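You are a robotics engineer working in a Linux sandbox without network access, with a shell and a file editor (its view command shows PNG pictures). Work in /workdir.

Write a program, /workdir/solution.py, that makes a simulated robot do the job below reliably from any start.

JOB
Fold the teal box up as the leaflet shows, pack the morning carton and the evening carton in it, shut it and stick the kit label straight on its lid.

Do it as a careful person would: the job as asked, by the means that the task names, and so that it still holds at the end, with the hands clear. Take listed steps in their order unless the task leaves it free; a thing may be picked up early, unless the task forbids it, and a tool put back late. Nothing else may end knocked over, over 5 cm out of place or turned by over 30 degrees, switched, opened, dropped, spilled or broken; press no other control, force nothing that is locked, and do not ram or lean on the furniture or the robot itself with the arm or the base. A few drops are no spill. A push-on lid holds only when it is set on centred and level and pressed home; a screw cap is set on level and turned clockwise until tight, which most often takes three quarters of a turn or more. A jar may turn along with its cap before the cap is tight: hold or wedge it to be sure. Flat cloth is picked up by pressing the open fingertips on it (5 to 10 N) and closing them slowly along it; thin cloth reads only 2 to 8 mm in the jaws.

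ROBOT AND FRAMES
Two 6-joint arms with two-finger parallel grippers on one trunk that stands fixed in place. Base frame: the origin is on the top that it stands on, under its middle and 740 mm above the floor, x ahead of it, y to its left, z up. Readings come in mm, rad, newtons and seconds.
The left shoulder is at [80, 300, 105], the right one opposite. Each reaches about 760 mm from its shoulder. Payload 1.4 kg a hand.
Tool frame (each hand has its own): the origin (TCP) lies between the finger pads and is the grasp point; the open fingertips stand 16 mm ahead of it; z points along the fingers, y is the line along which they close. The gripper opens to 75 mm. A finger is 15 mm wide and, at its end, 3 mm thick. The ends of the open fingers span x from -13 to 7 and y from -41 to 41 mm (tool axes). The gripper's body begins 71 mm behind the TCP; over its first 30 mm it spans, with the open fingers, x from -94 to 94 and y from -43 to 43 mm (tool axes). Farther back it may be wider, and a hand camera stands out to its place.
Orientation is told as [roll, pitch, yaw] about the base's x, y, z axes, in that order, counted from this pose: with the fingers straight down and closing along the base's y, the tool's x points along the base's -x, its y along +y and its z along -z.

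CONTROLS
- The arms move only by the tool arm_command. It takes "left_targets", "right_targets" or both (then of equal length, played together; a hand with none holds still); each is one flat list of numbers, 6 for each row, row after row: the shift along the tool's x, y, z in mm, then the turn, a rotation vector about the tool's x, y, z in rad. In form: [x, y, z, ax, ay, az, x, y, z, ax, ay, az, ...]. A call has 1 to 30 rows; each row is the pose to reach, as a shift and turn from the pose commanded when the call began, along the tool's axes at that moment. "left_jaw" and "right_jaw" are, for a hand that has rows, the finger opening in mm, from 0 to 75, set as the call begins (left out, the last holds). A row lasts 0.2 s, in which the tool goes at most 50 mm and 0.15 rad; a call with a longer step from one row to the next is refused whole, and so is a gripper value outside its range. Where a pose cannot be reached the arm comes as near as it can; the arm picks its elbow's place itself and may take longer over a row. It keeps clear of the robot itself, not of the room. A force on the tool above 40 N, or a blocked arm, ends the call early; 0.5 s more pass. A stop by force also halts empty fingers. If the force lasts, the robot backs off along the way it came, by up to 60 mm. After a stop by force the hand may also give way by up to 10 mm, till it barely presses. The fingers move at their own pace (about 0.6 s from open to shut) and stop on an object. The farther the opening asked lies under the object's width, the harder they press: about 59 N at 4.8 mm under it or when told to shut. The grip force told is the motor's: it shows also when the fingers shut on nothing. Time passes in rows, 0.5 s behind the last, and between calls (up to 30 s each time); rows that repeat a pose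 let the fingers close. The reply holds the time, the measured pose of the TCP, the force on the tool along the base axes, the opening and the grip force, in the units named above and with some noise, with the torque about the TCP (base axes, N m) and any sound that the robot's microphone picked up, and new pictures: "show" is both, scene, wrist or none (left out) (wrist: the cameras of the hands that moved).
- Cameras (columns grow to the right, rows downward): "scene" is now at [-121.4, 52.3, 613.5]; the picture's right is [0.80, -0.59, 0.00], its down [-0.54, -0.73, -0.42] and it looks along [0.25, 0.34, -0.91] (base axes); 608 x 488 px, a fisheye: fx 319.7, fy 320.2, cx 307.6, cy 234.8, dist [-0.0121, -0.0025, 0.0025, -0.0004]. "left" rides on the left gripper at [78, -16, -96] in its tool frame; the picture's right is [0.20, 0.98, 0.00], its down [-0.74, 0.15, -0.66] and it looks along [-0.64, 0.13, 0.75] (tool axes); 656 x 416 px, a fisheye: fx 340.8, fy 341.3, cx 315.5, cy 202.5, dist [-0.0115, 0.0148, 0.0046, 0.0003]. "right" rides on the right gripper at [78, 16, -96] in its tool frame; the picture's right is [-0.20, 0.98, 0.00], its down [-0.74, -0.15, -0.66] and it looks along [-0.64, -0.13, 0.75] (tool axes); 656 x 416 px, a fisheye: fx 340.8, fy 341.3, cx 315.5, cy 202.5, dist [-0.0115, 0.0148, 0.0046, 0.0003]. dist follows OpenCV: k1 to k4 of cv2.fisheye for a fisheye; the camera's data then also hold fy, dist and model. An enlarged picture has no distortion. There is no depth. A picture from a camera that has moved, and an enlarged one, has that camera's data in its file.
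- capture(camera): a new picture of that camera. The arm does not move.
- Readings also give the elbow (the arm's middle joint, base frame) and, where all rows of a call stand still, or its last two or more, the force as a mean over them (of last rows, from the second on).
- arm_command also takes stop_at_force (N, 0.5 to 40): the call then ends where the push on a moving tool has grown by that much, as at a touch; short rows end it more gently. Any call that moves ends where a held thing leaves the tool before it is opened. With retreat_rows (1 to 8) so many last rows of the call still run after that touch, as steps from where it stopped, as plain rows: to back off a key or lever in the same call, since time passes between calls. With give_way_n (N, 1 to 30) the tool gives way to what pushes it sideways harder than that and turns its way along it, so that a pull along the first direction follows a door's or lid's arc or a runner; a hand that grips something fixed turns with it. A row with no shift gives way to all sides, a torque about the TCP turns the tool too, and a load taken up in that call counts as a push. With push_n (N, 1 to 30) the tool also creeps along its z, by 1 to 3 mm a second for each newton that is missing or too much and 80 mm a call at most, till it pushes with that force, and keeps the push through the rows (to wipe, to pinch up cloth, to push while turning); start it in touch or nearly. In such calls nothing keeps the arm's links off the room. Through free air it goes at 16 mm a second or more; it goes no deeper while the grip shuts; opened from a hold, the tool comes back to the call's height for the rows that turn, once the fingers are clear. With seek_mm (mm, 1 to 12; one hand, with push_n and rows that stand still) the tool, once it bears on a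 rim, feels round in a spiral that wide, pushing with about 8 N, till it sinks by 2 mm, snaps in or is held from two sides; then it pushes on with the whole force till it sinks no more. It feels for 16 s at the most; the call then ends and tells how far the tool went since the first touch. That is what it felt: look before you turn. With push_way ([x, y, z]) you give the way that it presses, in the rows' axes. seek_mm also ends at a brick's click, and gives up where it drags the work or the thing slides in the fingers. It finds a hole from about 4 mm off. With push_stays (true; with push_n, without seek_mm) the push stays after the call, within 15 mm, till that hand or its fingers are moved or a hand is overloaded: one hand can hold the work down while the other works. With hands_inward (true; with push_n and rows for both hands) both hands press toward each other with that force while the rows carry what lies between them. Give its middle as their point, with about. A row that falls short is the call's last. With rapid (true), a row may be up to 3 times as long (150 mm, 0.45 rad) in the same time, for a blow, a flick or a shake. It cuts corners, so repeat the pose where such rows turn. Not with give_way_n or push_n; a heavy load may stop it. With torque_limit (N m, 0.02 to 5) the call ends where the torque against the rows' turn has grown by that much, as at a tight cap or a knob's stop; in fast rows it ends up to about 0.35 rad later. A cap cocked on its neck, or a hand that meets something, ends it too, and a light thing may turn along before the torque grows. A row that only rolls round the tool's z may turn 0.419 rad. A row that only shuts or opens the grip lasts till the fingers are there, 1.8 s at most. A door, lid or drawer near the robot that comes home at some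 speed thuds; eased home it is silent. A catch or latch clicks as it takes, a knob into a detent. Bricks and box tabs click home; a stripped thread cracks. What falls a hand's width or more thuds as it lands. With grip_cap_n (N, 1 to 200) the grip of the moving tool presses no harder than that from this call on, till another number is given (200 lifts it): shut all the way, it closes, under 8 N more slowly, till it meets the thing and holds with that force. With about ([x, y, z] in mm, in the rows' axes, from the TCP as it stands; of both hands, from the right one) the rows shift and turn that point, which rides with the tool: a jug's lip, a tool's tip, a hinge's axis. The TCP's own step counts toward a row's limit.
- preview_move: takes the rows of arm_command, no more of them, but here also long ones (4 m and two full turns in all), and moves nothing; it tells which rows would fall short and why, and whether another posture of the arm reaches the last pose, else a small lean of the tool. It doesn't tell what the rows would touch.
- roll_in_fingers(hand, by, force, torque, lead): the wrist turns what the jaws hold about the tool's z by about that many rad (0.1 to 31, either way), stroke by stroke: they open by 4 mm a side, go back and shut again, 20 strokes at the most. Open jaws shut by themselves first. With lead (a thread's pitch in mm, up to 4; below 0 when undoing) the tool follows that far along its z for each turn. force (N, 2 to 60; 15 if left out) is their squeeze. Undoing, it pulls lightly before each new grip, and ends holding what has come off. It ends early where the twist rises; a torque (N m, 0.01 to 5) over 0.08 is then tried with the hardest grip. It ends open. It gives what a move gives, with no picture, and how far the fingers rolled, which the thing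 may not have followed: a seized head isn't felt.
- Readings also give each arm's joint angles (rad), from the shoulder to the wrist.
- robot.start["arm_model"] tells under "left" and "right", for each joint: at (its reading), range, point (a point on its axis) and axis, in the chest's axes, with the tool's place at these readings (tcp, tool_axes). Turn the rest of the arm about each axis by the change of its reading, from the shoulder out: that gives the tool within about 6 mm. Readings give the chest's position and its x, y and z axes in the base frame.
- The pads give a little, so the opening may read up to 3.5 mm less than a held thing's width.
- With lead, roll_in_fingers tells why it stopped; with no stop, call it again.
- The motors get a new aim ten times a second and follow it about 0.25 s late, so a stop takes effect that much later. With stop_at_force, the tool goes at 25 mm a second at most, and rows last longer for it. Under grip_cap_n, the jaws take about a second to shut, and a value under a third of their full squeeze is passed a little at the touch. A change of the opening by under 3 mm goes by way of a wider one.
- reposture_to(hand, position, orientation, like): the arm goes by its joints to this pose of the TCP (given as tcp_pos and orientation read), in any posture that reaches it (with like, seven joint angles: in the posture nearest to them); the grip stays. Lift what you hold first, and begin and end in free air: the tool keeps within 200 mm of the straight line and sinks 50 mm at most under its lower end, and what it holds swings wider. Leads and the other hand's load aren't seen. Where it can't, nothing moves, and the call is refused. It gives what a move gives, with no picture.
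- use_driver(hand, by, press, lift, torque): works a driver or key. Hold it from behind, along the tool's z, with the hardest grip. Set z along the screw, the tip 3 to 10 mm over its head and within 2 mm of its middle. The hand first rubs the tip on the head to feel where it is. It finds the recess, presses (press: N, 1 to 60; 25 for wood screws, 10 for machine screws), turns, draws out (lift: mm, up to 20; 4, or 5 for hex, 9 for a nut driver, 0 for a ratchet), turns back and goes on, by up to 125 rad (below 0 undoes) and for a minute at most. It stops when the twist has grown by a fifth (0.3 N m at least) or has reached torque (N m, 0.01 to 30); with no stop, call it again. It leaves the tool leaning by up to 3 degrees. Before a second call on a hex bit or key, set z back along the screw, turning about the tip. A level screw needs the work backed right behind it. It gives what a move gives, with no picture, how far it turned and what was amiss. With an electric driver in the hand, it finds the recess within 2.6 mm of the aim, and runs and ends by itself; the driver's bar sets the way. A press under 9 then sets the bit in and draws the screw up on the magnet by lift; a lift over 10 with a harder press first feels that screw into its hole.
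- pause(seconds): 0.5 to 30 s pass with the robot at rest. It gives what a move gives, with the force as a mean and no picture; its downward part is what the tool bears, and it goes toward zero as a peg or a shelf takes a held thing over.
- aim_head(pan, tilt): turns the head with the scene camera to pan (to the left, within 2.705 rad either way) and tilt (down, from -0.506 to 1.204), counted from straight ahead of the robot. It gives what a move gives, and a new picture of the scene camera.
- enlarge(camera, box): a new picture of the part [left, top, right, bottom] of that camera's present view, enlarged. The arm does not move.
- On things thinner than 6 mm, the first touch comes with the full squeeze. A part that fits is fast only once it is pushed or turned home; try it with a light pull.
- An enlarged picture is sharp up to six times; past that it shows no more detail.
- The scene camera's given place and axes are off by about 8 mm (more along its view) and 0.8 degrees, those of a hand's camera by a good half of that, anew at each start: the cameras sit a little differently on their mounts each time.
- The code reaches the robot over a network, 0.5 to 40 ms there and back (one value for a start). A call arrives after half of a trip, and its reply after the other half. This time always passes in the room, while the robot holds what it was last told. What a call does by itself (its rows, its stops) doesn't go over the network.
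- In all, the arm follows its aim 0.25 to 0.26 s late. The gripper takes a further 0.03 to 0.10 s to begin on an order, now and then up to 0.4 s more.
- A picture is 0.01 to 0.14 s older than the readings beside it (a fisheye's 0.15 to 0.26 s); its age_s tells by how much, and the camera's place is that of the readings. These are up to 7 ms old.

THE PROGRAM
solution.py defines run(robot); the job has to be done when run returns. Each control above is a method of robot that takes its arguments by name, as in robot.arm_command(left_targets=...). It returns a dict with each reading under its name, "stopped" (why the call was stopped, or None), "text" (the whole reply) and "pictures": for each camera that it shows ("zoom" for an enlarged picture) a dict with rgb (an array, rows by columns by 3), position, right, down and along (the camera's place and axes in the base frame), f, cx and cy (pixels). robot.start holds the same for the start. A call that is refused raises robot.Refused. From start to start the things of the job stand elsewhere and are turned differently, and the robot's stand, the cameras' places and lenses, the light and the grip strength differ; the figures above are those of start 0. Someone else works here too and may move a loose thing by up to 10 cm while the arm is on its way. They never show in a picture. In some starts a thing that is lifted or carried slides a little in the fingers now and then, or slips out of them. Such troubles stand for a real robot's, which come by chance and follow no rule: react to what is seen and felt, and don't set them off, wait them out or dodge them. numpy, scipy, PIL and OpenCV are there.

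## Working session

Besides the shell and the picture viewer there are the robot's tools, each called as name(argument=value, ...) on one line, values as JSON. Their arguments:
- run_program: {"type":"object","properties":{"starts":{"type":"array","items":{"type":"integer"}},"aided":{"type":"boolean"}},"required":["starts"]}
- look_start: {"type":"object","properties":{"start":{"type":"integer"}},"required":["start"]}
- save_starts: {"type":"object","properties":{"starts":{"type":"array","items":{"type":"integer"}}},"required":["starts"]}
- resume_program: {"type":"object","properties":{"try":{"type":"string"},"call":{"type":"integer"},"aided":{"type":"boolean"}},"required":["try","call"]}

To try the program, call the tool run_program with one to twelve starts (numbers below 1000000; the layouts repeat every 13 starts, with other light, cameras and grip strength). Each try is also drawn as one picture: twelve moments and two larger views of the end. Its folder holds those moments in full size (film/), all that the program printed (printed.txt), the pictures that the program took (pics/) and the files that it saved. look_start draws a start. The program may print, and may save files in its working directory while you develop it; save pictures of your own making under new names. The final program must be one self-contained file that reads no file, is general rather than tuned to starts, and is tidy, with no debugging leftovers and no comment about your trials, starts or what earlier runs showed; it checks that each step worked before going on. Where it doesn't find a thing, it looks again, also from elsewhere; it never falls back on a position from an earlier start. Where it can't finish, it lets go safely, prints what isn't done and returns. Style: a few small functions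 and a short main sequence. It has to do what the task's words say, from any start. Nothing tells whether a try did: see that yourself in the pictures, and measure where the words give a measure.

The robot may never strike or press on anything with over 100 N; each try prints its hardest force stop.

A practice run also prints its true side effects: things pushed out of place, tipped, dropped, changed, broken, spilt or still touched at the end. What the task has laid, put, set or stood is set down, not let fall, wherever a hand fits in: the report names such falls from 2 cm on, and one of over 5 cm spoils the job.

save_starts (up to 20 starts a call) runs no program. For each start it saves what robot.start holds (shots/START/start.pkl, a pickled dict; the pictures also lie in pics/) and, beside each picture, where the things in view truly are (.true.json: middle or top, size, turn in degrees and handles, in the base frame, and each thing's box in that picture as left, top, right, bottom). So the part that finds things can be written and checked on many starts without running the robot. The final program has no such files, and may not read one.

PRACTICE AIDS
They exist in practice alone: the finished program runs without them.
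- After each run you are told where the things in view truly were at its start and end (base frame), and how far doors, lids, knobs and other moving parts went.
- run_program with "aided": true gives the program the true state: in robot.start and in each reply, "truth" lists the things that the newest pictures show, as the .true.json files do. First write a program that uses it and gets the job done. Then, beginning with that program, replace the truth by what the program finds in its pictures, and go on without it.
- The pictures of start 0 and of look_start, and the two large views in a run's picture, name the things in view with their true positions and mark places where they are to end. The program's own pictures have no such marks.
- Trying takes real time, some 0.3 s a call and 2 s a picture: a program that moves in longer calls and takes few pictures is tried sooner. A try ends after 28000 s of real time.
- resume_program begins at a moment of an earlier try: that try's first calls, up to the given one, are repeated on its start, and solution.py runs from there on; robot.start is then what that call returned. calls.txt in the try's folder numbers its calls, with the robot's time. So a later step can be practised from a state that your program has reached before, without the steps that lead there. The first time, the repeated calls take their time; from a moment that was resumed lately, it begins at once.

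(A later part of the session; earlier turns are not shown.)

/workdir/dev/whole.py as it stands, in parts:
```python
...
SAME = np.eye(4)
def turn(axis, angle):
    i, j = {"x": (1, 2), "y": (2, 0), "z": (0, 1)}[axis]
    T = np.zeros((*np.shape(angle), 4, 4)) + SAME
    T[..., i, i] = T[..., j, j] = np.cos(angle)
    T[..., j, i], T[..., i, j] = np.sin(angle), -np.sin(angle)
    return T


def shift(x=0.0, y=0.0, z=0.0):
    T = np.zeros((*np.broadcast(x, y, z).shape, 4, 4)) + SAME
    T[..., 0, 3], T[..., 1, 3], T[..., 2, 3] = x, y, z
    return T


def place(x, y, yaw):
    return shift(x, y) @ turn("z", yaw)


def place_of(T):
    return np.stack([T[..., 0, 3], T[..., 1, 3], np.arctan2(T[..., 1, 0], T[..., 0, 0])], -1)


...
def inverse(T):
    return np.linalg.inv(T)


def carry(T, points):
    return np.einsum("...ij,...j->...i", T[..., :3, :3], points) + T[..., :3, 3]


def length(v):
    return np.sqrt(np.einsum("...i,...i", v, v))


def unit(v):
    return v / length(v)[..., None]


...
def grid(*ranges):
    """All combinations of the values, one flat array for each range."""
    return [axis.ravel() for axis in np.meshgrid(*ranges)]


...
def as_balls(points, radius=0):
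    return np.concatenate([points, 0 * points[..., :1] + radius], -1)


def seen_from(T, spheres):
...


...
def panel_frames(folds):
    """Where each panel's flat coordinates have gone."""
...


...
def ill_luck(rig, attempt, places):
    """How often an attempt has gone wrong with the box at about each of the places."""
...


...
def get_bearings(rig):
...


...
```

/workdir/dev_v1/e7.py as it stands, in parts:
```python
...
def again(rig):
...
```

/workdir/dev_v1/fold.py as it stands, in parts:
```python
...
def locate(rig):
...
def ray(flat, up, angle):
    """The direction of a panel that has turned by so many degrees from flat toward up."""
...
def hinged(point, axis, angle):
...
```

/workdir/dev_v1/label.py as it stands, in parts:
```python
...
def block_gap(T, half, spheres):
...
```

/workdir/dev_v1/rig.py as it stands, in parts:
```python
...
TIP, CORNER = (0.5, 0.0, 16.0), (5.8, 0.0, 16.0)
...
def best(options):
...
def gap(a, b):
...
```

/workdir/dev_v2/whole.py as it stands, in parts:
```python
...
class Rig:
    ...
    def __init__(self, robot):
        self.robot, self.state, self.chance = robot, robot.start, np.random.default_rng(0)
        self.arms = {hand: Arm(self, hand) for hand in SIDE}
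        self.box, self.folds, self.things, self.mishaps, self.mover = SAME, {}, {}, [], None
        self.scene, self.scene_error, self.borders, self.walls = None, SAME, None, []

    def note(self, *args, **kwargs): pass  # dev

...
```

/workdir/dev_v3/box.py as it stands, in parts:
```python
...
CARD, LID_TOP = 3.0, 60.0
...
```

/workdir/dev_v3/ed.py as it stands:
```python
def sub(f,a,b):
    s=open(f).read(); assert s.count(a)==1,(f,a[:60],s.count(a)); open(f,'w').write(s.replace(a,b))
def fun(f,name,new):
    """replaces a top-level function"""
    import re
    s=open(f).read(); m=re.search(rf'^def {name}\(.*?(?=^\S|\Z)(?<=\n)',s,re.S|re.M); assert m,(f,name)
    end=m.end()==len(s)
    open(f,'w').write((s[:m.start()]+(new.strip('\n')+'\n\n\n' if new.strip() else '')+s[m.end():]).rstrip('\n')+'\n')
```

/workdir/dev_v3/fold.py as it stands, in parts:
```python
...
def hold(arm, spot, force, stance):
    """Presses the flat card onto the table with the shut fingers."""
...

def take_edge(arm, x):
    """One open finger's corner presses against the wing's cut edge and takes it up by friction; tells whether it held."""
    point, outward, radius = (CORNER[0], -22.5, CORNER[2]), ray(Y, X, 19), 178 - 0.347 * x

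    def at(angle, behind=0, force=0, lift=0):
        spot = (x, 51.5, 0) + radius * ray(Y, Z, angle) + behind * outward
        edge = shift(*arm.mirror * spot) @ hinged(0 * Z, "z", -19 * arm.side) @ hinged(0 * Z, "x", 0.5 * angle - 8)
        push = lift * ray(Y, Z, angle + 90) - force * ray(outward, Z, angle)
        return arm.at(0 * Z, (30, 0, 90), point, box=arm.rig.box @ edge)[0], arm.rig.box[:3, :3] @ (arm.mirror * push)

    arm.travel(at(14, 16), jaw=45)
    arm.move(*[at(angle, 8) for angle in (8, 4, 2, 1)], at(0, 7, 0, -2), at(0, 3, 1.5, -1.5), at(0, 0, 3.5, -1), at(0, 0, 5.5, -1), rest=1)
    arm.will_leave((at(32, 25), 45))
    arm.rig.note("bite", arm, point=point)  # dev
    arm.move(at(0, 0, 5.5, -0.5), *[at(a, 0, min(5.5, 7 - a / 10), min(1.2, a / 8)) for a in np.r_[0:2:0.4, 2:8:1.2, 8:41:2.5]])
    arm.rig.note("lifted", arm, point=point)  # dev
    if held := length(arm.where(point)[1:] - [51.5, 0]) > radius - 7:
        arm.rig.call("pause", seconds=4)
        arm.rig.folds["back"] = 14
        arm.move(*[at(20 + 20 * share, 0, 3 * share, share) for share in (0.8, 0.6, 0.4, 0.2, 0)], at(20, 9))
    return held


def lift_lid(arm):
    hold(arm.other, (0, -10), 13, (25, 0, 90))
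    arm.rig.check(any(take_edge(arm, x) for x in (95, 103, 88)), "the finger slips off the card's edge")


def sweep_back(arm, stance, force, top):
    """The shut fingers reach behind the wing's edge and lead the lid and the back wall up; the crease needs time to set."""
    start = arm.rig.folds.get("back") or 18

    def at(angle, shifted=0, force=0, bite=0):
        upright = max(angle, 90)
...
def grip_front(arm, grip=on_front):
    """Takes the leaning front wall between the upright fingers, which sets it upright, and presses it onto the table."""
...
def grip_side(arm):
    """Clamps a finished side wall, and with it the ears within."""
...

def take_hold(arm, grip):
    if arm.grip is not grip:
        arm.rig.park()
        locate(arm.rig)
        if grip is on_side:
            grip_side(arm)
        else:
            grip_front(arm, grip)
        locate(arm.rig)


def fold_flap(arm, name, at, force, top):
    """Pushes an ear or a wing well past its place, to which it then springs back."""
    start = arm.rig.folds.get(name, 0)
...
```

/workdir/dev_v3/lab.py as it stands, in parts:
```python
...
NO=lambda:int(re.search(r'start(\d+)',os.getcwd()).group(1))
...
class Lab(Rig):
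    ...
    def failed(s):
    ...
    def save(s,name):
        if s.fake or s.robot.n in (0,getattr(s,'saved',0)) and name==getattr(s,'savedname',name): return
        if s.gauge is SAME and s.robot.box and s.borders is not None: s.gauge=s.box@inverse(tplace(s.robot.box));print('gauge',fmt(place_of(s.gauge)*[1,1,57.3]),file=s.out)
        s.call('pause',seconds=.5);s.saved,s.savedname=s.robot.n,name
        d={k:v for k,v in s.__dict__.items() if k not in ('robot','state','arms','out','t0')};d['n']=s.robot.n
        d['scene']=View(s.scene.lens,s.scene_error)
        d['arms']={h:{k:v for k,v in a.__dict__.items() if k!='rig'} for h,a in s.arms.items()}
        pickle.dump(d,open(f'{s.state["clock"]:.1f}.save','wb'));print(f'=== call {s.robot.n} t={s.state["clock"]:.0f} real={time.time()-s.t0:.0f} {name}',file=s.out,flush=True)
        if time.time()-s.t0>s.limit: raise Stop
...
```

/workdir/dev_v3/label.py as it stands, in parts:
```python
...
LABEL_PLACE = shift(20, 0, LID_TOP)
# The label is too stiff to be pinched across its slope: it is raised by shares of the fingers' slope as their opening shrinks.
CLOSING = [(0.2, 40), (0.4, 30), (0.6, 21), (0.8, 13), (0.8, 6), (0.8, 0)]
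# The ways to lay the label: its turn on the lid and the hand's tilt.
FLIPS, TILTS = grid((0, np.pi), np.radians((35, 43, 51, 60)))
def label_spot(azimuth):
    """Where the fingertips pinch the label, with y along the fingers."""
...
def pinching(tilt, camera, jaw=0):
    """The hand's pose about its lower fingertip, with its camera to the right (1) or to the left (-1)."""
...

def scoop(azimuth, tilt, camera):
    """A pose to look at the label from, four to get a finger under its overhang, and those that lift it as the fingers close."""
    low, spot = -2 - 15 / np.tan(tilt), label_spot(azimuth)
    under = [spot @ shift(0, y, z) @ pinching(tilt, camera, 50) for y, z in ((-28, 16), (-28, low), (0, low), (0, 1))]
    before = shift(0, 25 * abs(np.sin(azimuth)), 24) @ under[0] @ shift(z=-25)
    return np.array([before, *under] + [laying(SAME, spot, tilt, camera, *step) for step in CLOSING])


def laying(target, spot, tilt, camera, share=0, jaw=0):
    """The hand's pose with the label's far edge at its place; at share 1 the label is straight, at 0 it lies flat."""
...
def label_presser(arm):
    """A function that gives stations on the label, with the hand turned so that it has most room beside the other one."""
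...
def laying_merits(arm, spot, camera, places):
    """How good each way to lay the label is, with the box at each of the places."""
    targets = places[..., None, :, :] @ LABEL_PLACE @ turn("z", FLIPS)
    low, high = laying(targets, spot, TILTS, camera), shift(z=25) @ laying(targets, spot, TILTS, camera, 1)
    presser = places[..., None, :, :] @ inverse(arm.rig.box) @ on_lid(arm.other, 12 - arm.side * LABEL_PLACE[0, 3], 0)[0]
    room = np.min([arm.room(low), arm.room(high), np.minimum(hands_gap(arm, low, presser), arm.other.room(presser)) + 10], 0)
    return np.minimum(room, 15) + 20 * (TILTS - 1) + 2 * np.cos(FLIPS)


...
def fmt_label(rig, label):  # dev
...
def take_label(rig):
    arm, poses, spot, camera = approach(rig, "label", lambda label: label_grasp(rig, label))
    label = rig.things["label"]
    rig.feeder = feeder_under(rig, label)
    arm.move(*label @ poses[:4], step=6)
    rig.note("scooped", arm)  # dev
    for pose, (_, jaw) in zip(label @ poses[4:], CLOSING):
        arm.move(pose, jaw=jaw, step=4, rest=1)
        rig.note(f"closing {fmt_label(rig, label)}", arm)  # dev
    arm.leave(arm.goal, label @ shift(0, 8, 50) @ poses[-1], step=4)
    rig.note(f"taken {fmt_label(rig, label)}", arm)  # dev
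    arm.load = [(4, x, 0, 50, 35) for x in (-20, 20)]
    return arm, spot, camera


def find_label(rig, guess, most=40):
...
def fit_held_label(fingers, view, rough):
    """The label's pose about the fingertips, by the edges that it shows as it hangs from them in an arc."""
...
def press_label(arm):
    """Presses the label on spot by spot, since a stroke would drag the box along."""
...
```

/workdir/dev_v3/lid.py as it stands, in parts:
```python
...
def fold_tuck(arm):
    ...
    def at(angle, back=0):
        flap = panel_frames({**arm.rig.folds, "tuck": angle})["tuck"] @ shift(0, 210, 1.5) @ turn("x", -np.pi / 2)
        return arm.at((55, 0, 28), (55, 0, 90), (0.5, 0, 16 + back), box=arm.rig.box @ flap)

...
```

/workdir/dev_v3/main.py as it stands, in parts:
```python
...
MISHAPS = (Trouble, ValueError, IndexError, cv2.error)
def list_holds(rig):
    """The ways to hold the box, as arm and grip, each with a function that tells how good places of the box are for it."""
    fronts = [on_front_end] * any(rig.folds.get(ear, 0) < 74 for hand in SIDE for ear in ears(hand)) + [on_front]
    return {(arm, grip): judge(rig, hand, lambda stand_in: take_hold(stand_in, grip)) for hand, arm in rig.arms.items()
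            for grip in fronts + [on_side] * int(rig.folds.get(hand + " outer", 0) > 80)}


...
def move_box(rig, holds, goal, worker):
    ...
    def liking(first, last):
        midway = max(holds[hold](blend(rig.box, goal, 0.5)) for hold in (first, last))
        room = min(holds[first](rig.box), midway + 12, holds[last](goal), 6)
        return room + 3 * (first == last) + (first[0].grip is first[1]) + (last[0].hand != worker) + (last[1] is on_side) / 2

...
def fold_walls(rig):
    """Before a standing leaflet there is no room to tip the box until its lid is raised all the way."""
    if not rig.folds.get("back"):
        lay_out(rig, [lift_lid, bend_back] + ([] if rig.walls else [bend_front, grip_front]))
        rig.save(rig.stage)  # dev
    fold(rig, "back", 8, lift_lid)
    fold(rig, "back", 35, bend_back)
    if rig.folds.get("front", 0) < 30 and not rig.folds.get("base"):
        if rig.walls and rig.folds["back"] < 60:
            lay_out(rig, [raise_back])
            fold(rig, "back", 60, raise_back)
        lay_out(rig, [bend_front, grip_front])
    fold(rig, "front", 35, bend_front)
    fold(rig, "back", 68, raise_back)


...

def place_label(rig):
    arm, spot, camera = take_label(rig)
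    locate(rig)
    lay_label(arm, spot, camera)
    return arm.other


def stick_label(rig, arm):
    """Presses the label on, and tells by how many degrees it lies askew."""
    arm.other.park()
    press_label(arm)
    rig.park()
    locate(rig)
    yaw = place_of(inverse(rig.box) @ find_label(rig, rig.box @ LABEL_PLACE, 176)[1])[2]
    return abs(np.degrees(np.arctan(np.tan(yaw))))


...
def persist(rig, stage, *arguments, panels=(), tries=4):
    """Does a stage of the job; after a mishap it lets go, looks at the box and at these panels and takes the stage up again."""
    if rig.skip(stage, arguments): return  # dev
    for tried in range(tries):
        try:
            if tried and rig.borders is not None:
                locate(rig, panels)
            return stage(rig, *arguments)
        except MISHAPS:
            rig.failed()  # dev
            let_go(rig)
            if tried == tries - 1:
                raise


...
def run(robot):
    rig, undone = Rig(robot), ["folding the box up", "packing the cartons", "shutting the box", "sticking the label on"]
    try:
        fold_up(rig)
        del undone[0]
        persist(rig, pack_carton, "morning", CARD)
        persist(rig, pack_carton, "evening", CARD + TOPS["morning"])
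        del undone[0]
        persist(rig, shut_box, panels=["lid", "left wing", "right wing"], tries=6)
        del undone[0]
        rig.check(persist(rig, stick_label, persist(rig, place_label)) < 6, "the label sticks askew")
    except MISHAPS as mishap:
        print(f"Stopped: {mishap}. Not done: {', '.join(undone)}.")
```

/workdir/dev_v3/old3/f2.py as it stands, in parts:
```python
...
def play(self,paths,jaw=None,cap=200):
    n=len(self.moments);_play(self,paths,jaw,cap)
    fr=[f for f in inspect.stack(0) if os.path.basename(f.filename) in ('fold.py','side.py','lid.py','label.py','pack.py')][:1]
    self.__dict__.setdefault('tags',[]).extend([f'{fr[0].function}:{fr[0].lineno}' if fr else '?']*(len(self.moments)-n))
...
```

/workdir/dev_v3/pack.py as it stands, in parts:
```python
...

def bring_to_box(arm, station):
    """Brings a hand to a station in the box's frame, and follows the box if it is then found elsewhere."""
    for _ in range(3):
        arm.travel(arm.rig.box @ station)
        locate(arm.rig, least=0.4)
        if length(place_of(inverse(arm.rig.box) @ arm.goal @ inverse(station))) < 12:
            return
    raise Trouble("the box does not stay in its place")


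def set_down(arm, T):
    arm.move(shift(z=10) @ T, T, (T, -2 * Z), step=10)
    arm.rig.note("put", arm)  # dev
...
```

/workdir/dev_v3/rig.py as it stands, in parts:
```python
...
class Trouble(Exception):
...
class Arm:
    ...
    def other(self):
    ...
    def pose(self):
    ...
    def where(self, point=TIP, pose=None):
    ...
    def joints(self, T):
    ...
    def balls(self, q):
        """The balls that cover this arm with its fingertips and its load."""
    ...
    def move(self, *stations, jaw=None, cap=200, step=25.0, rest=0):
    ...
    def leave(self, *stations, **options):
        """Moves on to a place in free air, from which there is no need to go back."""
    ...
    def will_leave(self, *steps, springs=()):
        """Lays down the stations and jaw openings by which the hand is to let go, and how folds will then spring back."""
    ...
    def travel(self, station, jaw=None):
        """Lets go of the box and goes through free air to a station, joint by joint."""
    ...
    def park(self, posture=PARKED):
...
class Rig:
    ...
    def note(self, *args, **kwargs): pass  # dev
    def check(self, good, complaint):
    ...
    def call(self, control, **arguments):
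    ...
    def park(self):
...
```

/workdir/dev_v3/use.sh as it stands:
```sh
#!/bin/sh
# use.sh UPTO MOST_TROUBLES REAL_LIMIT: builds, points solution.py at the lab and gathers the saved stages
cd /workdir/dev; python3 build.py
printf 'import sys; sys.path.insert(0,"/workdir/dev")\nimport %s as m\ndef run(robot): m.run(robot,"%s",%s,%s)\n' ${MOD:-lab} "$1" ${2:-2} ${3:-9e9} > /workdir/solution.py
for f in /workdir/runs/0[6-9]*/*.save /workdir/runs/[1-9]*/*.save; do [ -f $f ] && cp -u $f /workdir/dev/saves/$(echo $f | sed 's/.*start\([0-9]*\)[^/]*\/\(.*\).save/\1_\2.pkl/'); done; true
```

View /workdir/pics/m.png

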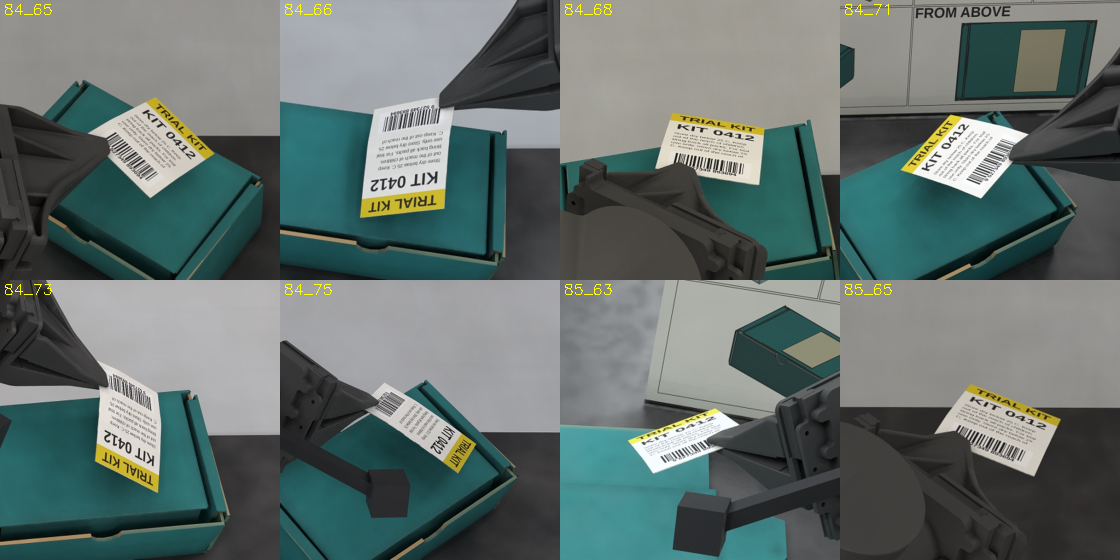

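```bash
cd /workdir/dev; grep -n 'self.feeder\|self.mishaps' rig.py; sed -n '/def screened/,/^$/p' see.py; cat > e_.py <<'E'
from ed import *
fun('fold.py','take_edge','''
def take_edge(arm, x, top=40, turning=0.5):
    """One open finger's corner presses against the wing's cut edge and takes it up by friction; tells whether it held."""
    point, outward, radius = (CORNER[0], -22.5, CORNER[2]), ray(Y, X, 19), 178 - 0.347 * x

    def at(angle, behind=0, force=0, lift=0):
        spot = (x, 51.5, 0) + radius * ray(Y, Z, angle) + behind * outward
        edge = shift(*arm.mirror * spot) @ hinged(0 * Z, "z", -19 * arm.side) @ hinged(0 * Z, "x", turning * angle - 8)
        push = lift * ray(Y, Z, angle + 90) - force * ray(outward, Z, angle)
        return arm.at(0 * Z, (30, 0, 90), point, box=arm.rig.box @ edge)[0], arm.rig.box[:3, :3] @ (arm.mirror * push)

    arm.travel(at(14, 16), jaw=45)
    arm.move(*[at(angle, 8) for angle in (8, 4, 2, 1)], at(0, 7, 0, -2), at(0, 3, 1.5, -1.5), at(0, 0, 3.5, -1), at(0, 0, 5.5, -1), rest=1)
    arm.will_leave((at(top - 8, 25), 45))
    arm.rig.note("bite", arm, point=point)  # dev
    angles = np.r_[0:2:0.4, 2:8:1.2, np.linspace(8, top, 14)]
    arm.move(at(0, 0, 5.5, -0.5), *[at(a, 0, min(5.5, 7 - a / 10), min(1.2, a / 8)) for a in angles])
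    arm.rig.note("lifted", arm, point=point)  # dev
    if held := length(arm.where(point)[1:] - [51.5, 0]) > radius - 7:
        arm.rig.call("pause", seconds=4)
        arm.rig.folds["back"] = 0.5 * top - 6
        arm.move(*[at(top - 20 * (1 - share), 0, 3 * share, share) for share in (0.8, 0.6, 0.4, 0.2, 0)], at(top - 20, 9))
    return held
''')
fun('fold.py','lift_lid','''
def lift_lid(arm):
    """An edge that lies on the table gives little hold; a short lift then leaves it standing off the table for the next try."""
    hold(arm.other, (0, -10), 13, (25, 0, 90))
    for x in (95, 103, 88):
        if take_edge(arm, x):
            return
        take_edge(arm, x + 8, 28, 0.85)
    raise Trouble("the finger slips off the card's edge")
''')
sub('lid.py','''        flap = panel_frames({**arm.rig.folds, "tuck": angle})["tuck"] @ shift(0, 210, 1.5) @ turn("x", -np.pi / 2)
''','''        folds = {**arm.rig.folds, "lid": arm.rig.folds.get("lid", 0) - max(angle - 60, 0) / 8, "tuck": angle}
        flap = panel_frames(folds)["tuck"] @ shift(0, 210, 1.5) @ turn("x", -np.pi / 2)
''')
f='side.py' if 'def take_hold' in open('side.py').read() else 'fold.py'
fun(f,'take_hold','''
def take_hold(arm, grip):
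    if arm.grip is not grip:
        arm.rig.park()
        locate(arm.rig)
        arm.rig.mishaps.append(((grip, arm.hand), arm.rig.box))
        if grip is on_side:
            grip_side(arm)
        else:
            grip_front(arm, grip)
        arm.rig.mishaps.pop()
        locate(arm.rig)
''')
sub('main.py','''        room = min(holds[first](rig.box), midway + 12, holds[last](goal), 6)
''','''        room = min(holds[first](rig.box) - 8 * ill_luck(rig, (first[1], first[0].hand), rig.box), midway + 12, holds[last](goal), 6)
''')
fun('pack.py','bring_to_box','''
def bring_to_box(arm, station):
    """Brings a hand to a station in the box's frame, and again if the box is then found elsewhere or the hand had to clear the view."""
    for _ in range(3):
        arm.travel((box := arm.rig.box) @ station)
        locate(arm.rig, least=0.4)
        if length(place_of(inverse(box) @ arm.rig.box)) < 12:
            if length((arm.goal - box @ station)[:3, 3]) > 20:
                arm.travel(arm.rig.box @ station)
            return
    raise Trouble("the box does not stay in its place")
''')
sub('label.py','''# The label is too stiff to be pinched across its slope: it is raised by shares of the fingers' slope as their opening shrinks.
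CLOSING = [(0.2, 40), (0.4, 30), (0.6, 21), (0.8, 13), (0.8, 6), (0.8, 0)]
''','''# The openings by which the fingers close on the label, so that the lower one keeps its place, and the share of its lift at each.
CLOSING = [(0.3, 42), (0.5, 34), (0.7, 26), (0.9, 19), (1, 12), (1, 6), (1, 0)]
''')
fun('label.py','scoop','''
def scoop(azimuth, tilt, camera):
    """A pose to look at the label from, four to get a finger under its overhang, and those that bend that up to the fingers' slope."""
    low, lift, spot = -2 - 15 / np.tan(tilt), 3 + 8 * np.cos(tilt), label_spot(azimuth)
    lift = lift * globals().get("MORE", 1)  # dev
    under = [spot @ shift(0, y, z) @ pinching(tilt, camera, 50) for y, z in ((-28, 16), (-28, low), (0, low), (0, 1))]
    before = shift(0, 25 * abs(np.sin(azimuth)), 24) @ under[0] @ shift(z=-25)
    return np.array([before, *under] + [shift(0, share * lift / 3, share * lift) @ spot @ pinching(tilt, camera, jaw) for share, jaw in CLOSING])
''')
sub('label.py','label @ shift(0, 8, 50) @ poses[-1], step=4)','label @ shift(0, 20, 62) @ poses[-1], step=4)')
sub('label.py','''    room = np.min([arm.room(low), arm.room(high), np.minimum''','''    out = targets @ spot @ shift(0, -45, 32) @ pinching(TILTS, camera)
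    room = np.min([arm.room(low), arm.room(high), arm.room(out) + 5, np.minimum''')
fun('label.py','lay_label','''
def show_label(arm, spot, camera):
    """Holds the label to the head's camera with the lid behind it, and tells where the fingertips truly pinch it."""
    rig, eye, lid = arm.rig, arm.rig.scene.pose[:3, 3], carry(arm.rig.box, LID_TOP * Z)
    yaw, slope, roll = np.radians(grid(np.arange(0, 360, 15), (10, 25, 40), (-30, -15, 0, 15, 30)))
    fingers = shift(*lid + 85 * unit(eye - lid)) @ turn("z", yaw) @ turn("x", -slope) @ turn("y", roll) @ shift(*-inverse(spot)[:3, 3])
    poses = fingers @ pinching(np.pi / 2, camera)
    own, sight = balls(arm.hand, joints(arm.hand, poses))[..., 1:, :], as_balls(np.linspace(lid + 110 * unit(eye - lid), eye, 30))
    room = np.minimum(arm.room(poses), block_gap(seen_from(rig.box, own), (0, 0, 30), (90, 58, 30)) - 5)
    merits = 2 * np.minimum(room, 12) + np.minimum(gap(own, sight), 35) + 60 * fingers[:, :3, 2] @ unit(eye - lid)
    for last in (False, True):
        arm.travel(poses[chosen := merits.argmax()])
        held = arm.pose @ inverse(pinching(np.pi / 2, camera))
        try:
            return inverse(fit_held_label(held, *find_label(rig, held @ inverse(spot), 56)))
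        except Trouble:
            merits -= 30 * (np.cos(yaw - yaw[chosen]) > 0.8)
            if last:
                raise


def lay_label(arm, spot, camera):
    """Lays the label down from its far edge on; the other hand pins it while the fingers draw out."""
    rig, presser = arm.rig, arm.other
    _, target, tilt = best(zip(laying_merits(arm, spot, camera, rig.box), LABEL_PLACE @ turn("z", FLIPS), TILTS))
    bring_to_box(arm, shift(z=25) @ laying(target, spot, tilt, camera, 1))
    target = rig.box @ shift(y=LID_TOP * np.cos(np.radians(rig.folds["back"]))) @ target
    rig.note(f"held {place_of(spot) * [1, 1, 57.3]} tilt {np.degrees(tilt):.0f} merit {_:.0f}")  # dev
    arm.move(*[shift(z=z) @ laying(target, spot, tilt, camera, 1) for z in (20, 8)], step=6)
    arm.move(*[laying(target, spot, tilt, camera, share) for share in np.linspace(1, 0, 9)], step=4)
    on_label = label_presser(presser)
    presser.travel(on_label(12, 0, 30), jaw=1)
    presser.move(on_label(12, 0, 6), on_label(12, 0), on_label(12, 0, 0, 7), step=6)
    rig.note(f"pinned {fmt_label(rig, 0)}", arm, presser)  # dev
    out = [(target @ spot @ shift(0, y, z) @ pinching(tilt, camera, 12), 0 * Z) for y, z in ((0, 4.5), (-35, 5.5), (-45, 32))]
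    rig.presser, arm.load = presser, []
    arm.will_leave((out[1], 12), (out[2], 12))
    arm.move(out[0], jaw=12, rest=2)
    arm.leave(*out[1:], step=3)
''')
fun('main.py','place_label','''
def place_label(rig):
    """A label that is in the fingers or on the lid already is not fetched again."""
    if not rig.presser:
        arm, spot, camera = rig.label_grip or take_label(rig)
        rig.label_grip, arm.load = None, [(4, x, 0, 50, 35) for x in (-20, 20)]
        locate(rig)
        rig.label_grip = arm, show_label(arm, spot, camera), camera
        lay_label(*rig.label_grip)
''')
sub('label.py','''    arm.load = [(4, x, 0, 50, 35) for x in (-20, 20)]
''','')
sub('main.py','''def stick_label(rig, arm):
    """Presses the label on, and tells by how many degrees it lies askew."""
    arm.other.park()
    press_label(arm)
''','''def stick_label(rig):
    """Presses the label on, and tells by how many degrees it lies askew."""
    rig.presser.other.park()
    press_label(rig.presser)
''')
sub('main.py','''        rig.check(persist(rig, stick_label, persist(rig, place_label)) < 6,''','''        persist(rig, place_label, tries=6)
        rig.check(persist(rig, stick_label) < 6,''')
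sub('main.py','''        except MISHAPS:
            rig.failed()  # dev
''','''        except MISHAPS as mishap:
            print(f"At {rig.state['clock']:.0f} s: {str(mishap)[:90]}")
            rig.failed()  # dev
''')
E
python3 e_.py; sed -n '/^class Rig/,/def call/p' rig.py; sed -n '/    def park(self)/,/^$/p;/def in_turn/,/^$/p;/def route/,/def regain/p' rig.py
```

```text
247:        self.box, self.folds, self.things, self.mishaps, self.mover = SAME, {}, {}, [], None
248:        self.scene, self.scene_error, self.borders, self.walls, self.feeder = None, SAME, None, [], SAME
    def screened(self, points):
        rays, middles = points - self.pose[:3, 3], self.screens[:, :3] - self.pose[:3, 3]
        along = unit(rays) @ middles.T
        return ((length(middles) ** 2 - along**2 < self.screens[:, 3] ** 2) & (along < length(rays)[..., None] + 20)).any(-1)

class Rig:
    """The robot, and what is known of the box and of the things about it."""

    def __init__(self, robot):
        self.robot, self.state, self.chance = robot, robot.start, np.random.default_rng(0)
        self.arms = {hand: Arm(self, hand) for hand in SIDE}
        self.box, self.folds, self.things, self.mishaps, self.mover = SAME, {}, {}, [], None
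        self.scene, self.scene_error, self.borders, self.walls, self.feeder = None, SAME, None, [], SAME

    def note(self, *args, **kwargs): pass  # dev

    def check(self, good, complaint):
        if not good:
            raise Trouble(complaint)

    def will_sweep(self, **folds):
        """Tells a rehearsal of angles that panels are about to pass."""

    def call(self, control, **arguments):
    def route(self, end):
        """The postures by which the arm gets to the end on a short way with room to spare."""
        about = np.vstack([self.other.balls(self.other.q), as_balls(self.rig.card())])
        ends = np.array([self.wanted, end])
        least = self.clearance(ends, about) - 3

        def lack(q):
            needed = np.minimum((np.abs(q[:, None] - ends).max(2) * 40 + least).min(1), 25)
            return np.maximum(needed - self.clearance(q, about), 0)

        others = self.stopovers(ends)
        stops, short = cheapest_way(np.vstack([ends, others[lack(others) < 1][:70]]), lack)
        if short > 8: self.rig.note(f"tight route {short:.0f} {least}", self)  # dev
        self.rig.check(short < 22, f"the {self.hand} arm finds no free way")
        return stops

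    def regain(self):
    def in_turn(self):
        """The arms in the order in which they let go: one that holds the box after one that works on it."""
        return sorted(self.arms.values(), key=lambda arm: (arm.grip is not None, arm.hand != self.mover))

    def park(self):
        for arm in self.in_turn():
            arm.park()
```

```bash
cd /workdir/dev; cat > e_.py <<'E'
from ed import *
sub('rig.py','''        self.scene, self.scene_error, self.borders, self.walls, self.feeder = None, SAME, None, [], SAME
''','''        self.scene, self.scene_error, self.borders, self.walls = None, SAME, None, []
        self.feeder, self.label_grip, self.presser = SAME, None, None
''')
sub('lab.py',"('robot','state','arms','out','t0')","('robot','state','arms','out','t0','presser','label_grip')")
E
python3 e_.py; cat > x2.py <<'E'
from lab import *
import whole
@trial
def run(rig):
    get_bearings(rig)
    whole.MORE=1 if NO()<76 else 1.5
    rig.box=place(270,-100,-np.pi/2)
    for k in range(2):
        arm,spot,camera=take_label(rig);arm.load=[(4, x, 0, 50, 35) for x in (-20, 20)]
        try:
            s2=show_label(arm,spot,camera)
            rig.note(f"held {place_of(s2) * [1, 1, 57.3]} {laying_merits(arm,s2,camera,rig.box).max():.0f}");return
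        except Trouble: arm.load=[];rig.park()
E
MOD=x2 sh use.sh; cat fk.sh; grep -n 'label' fake.py | cut -c1-170; (sh fk.sh 12,11 0,5 > /tmp/fk.out 2>&1 &)
```

```text
#!/bin/sh
cd /workdir/dev; python3 build.py; export OMP_NUM_THREADS=1
python3 fake.py $1 $3 > /tmp/a.txt 2>&1 & python3 fake.py $2 $3 > /tmp/b.txt 2>&1; wait; cat /tmp/a.txt /tmp/b.txt | cut -c1-170
for n in $(echo $1,$2 | tr , ' '); do echo -n "$n: "; grep -E '>>|better|goal|grasp|tight|presser' /tmp/fake_start$n/out.txt | awk '{if($2==">>"){if(p!="")printf "%s; ",p; n=$3; p=($5<6)?n" "$4" "$5:""} else if($2=="better"){p=($4<6)?n" "$3" "$4:""} else if($2=="tight") printf "tight%s@%s; ",$4,$1; else if($3<8||($2=="grasp"&&NF>5&&($3<42||$4<3))) printf "%s %s %s; ",$2,$3,$4} END{print p}'; done
7:SHAPE={'label':blk((-60,60),(-19,99),(-75,0)),'morning':blk((-46,46),(-22,22),(-17,0)),'evening':blk((-46,46),(-22,22),(-17,0))}
69:    W.survey=lambda rig:(setup(rig,rig.robot.no),rig.park());W.locate=lambda r,p=(),**k:None;W.Arm.look=lambda a:V;W.look_at=lambda *a:V;W.recognise=lambda v,n,g,*a:g;
```

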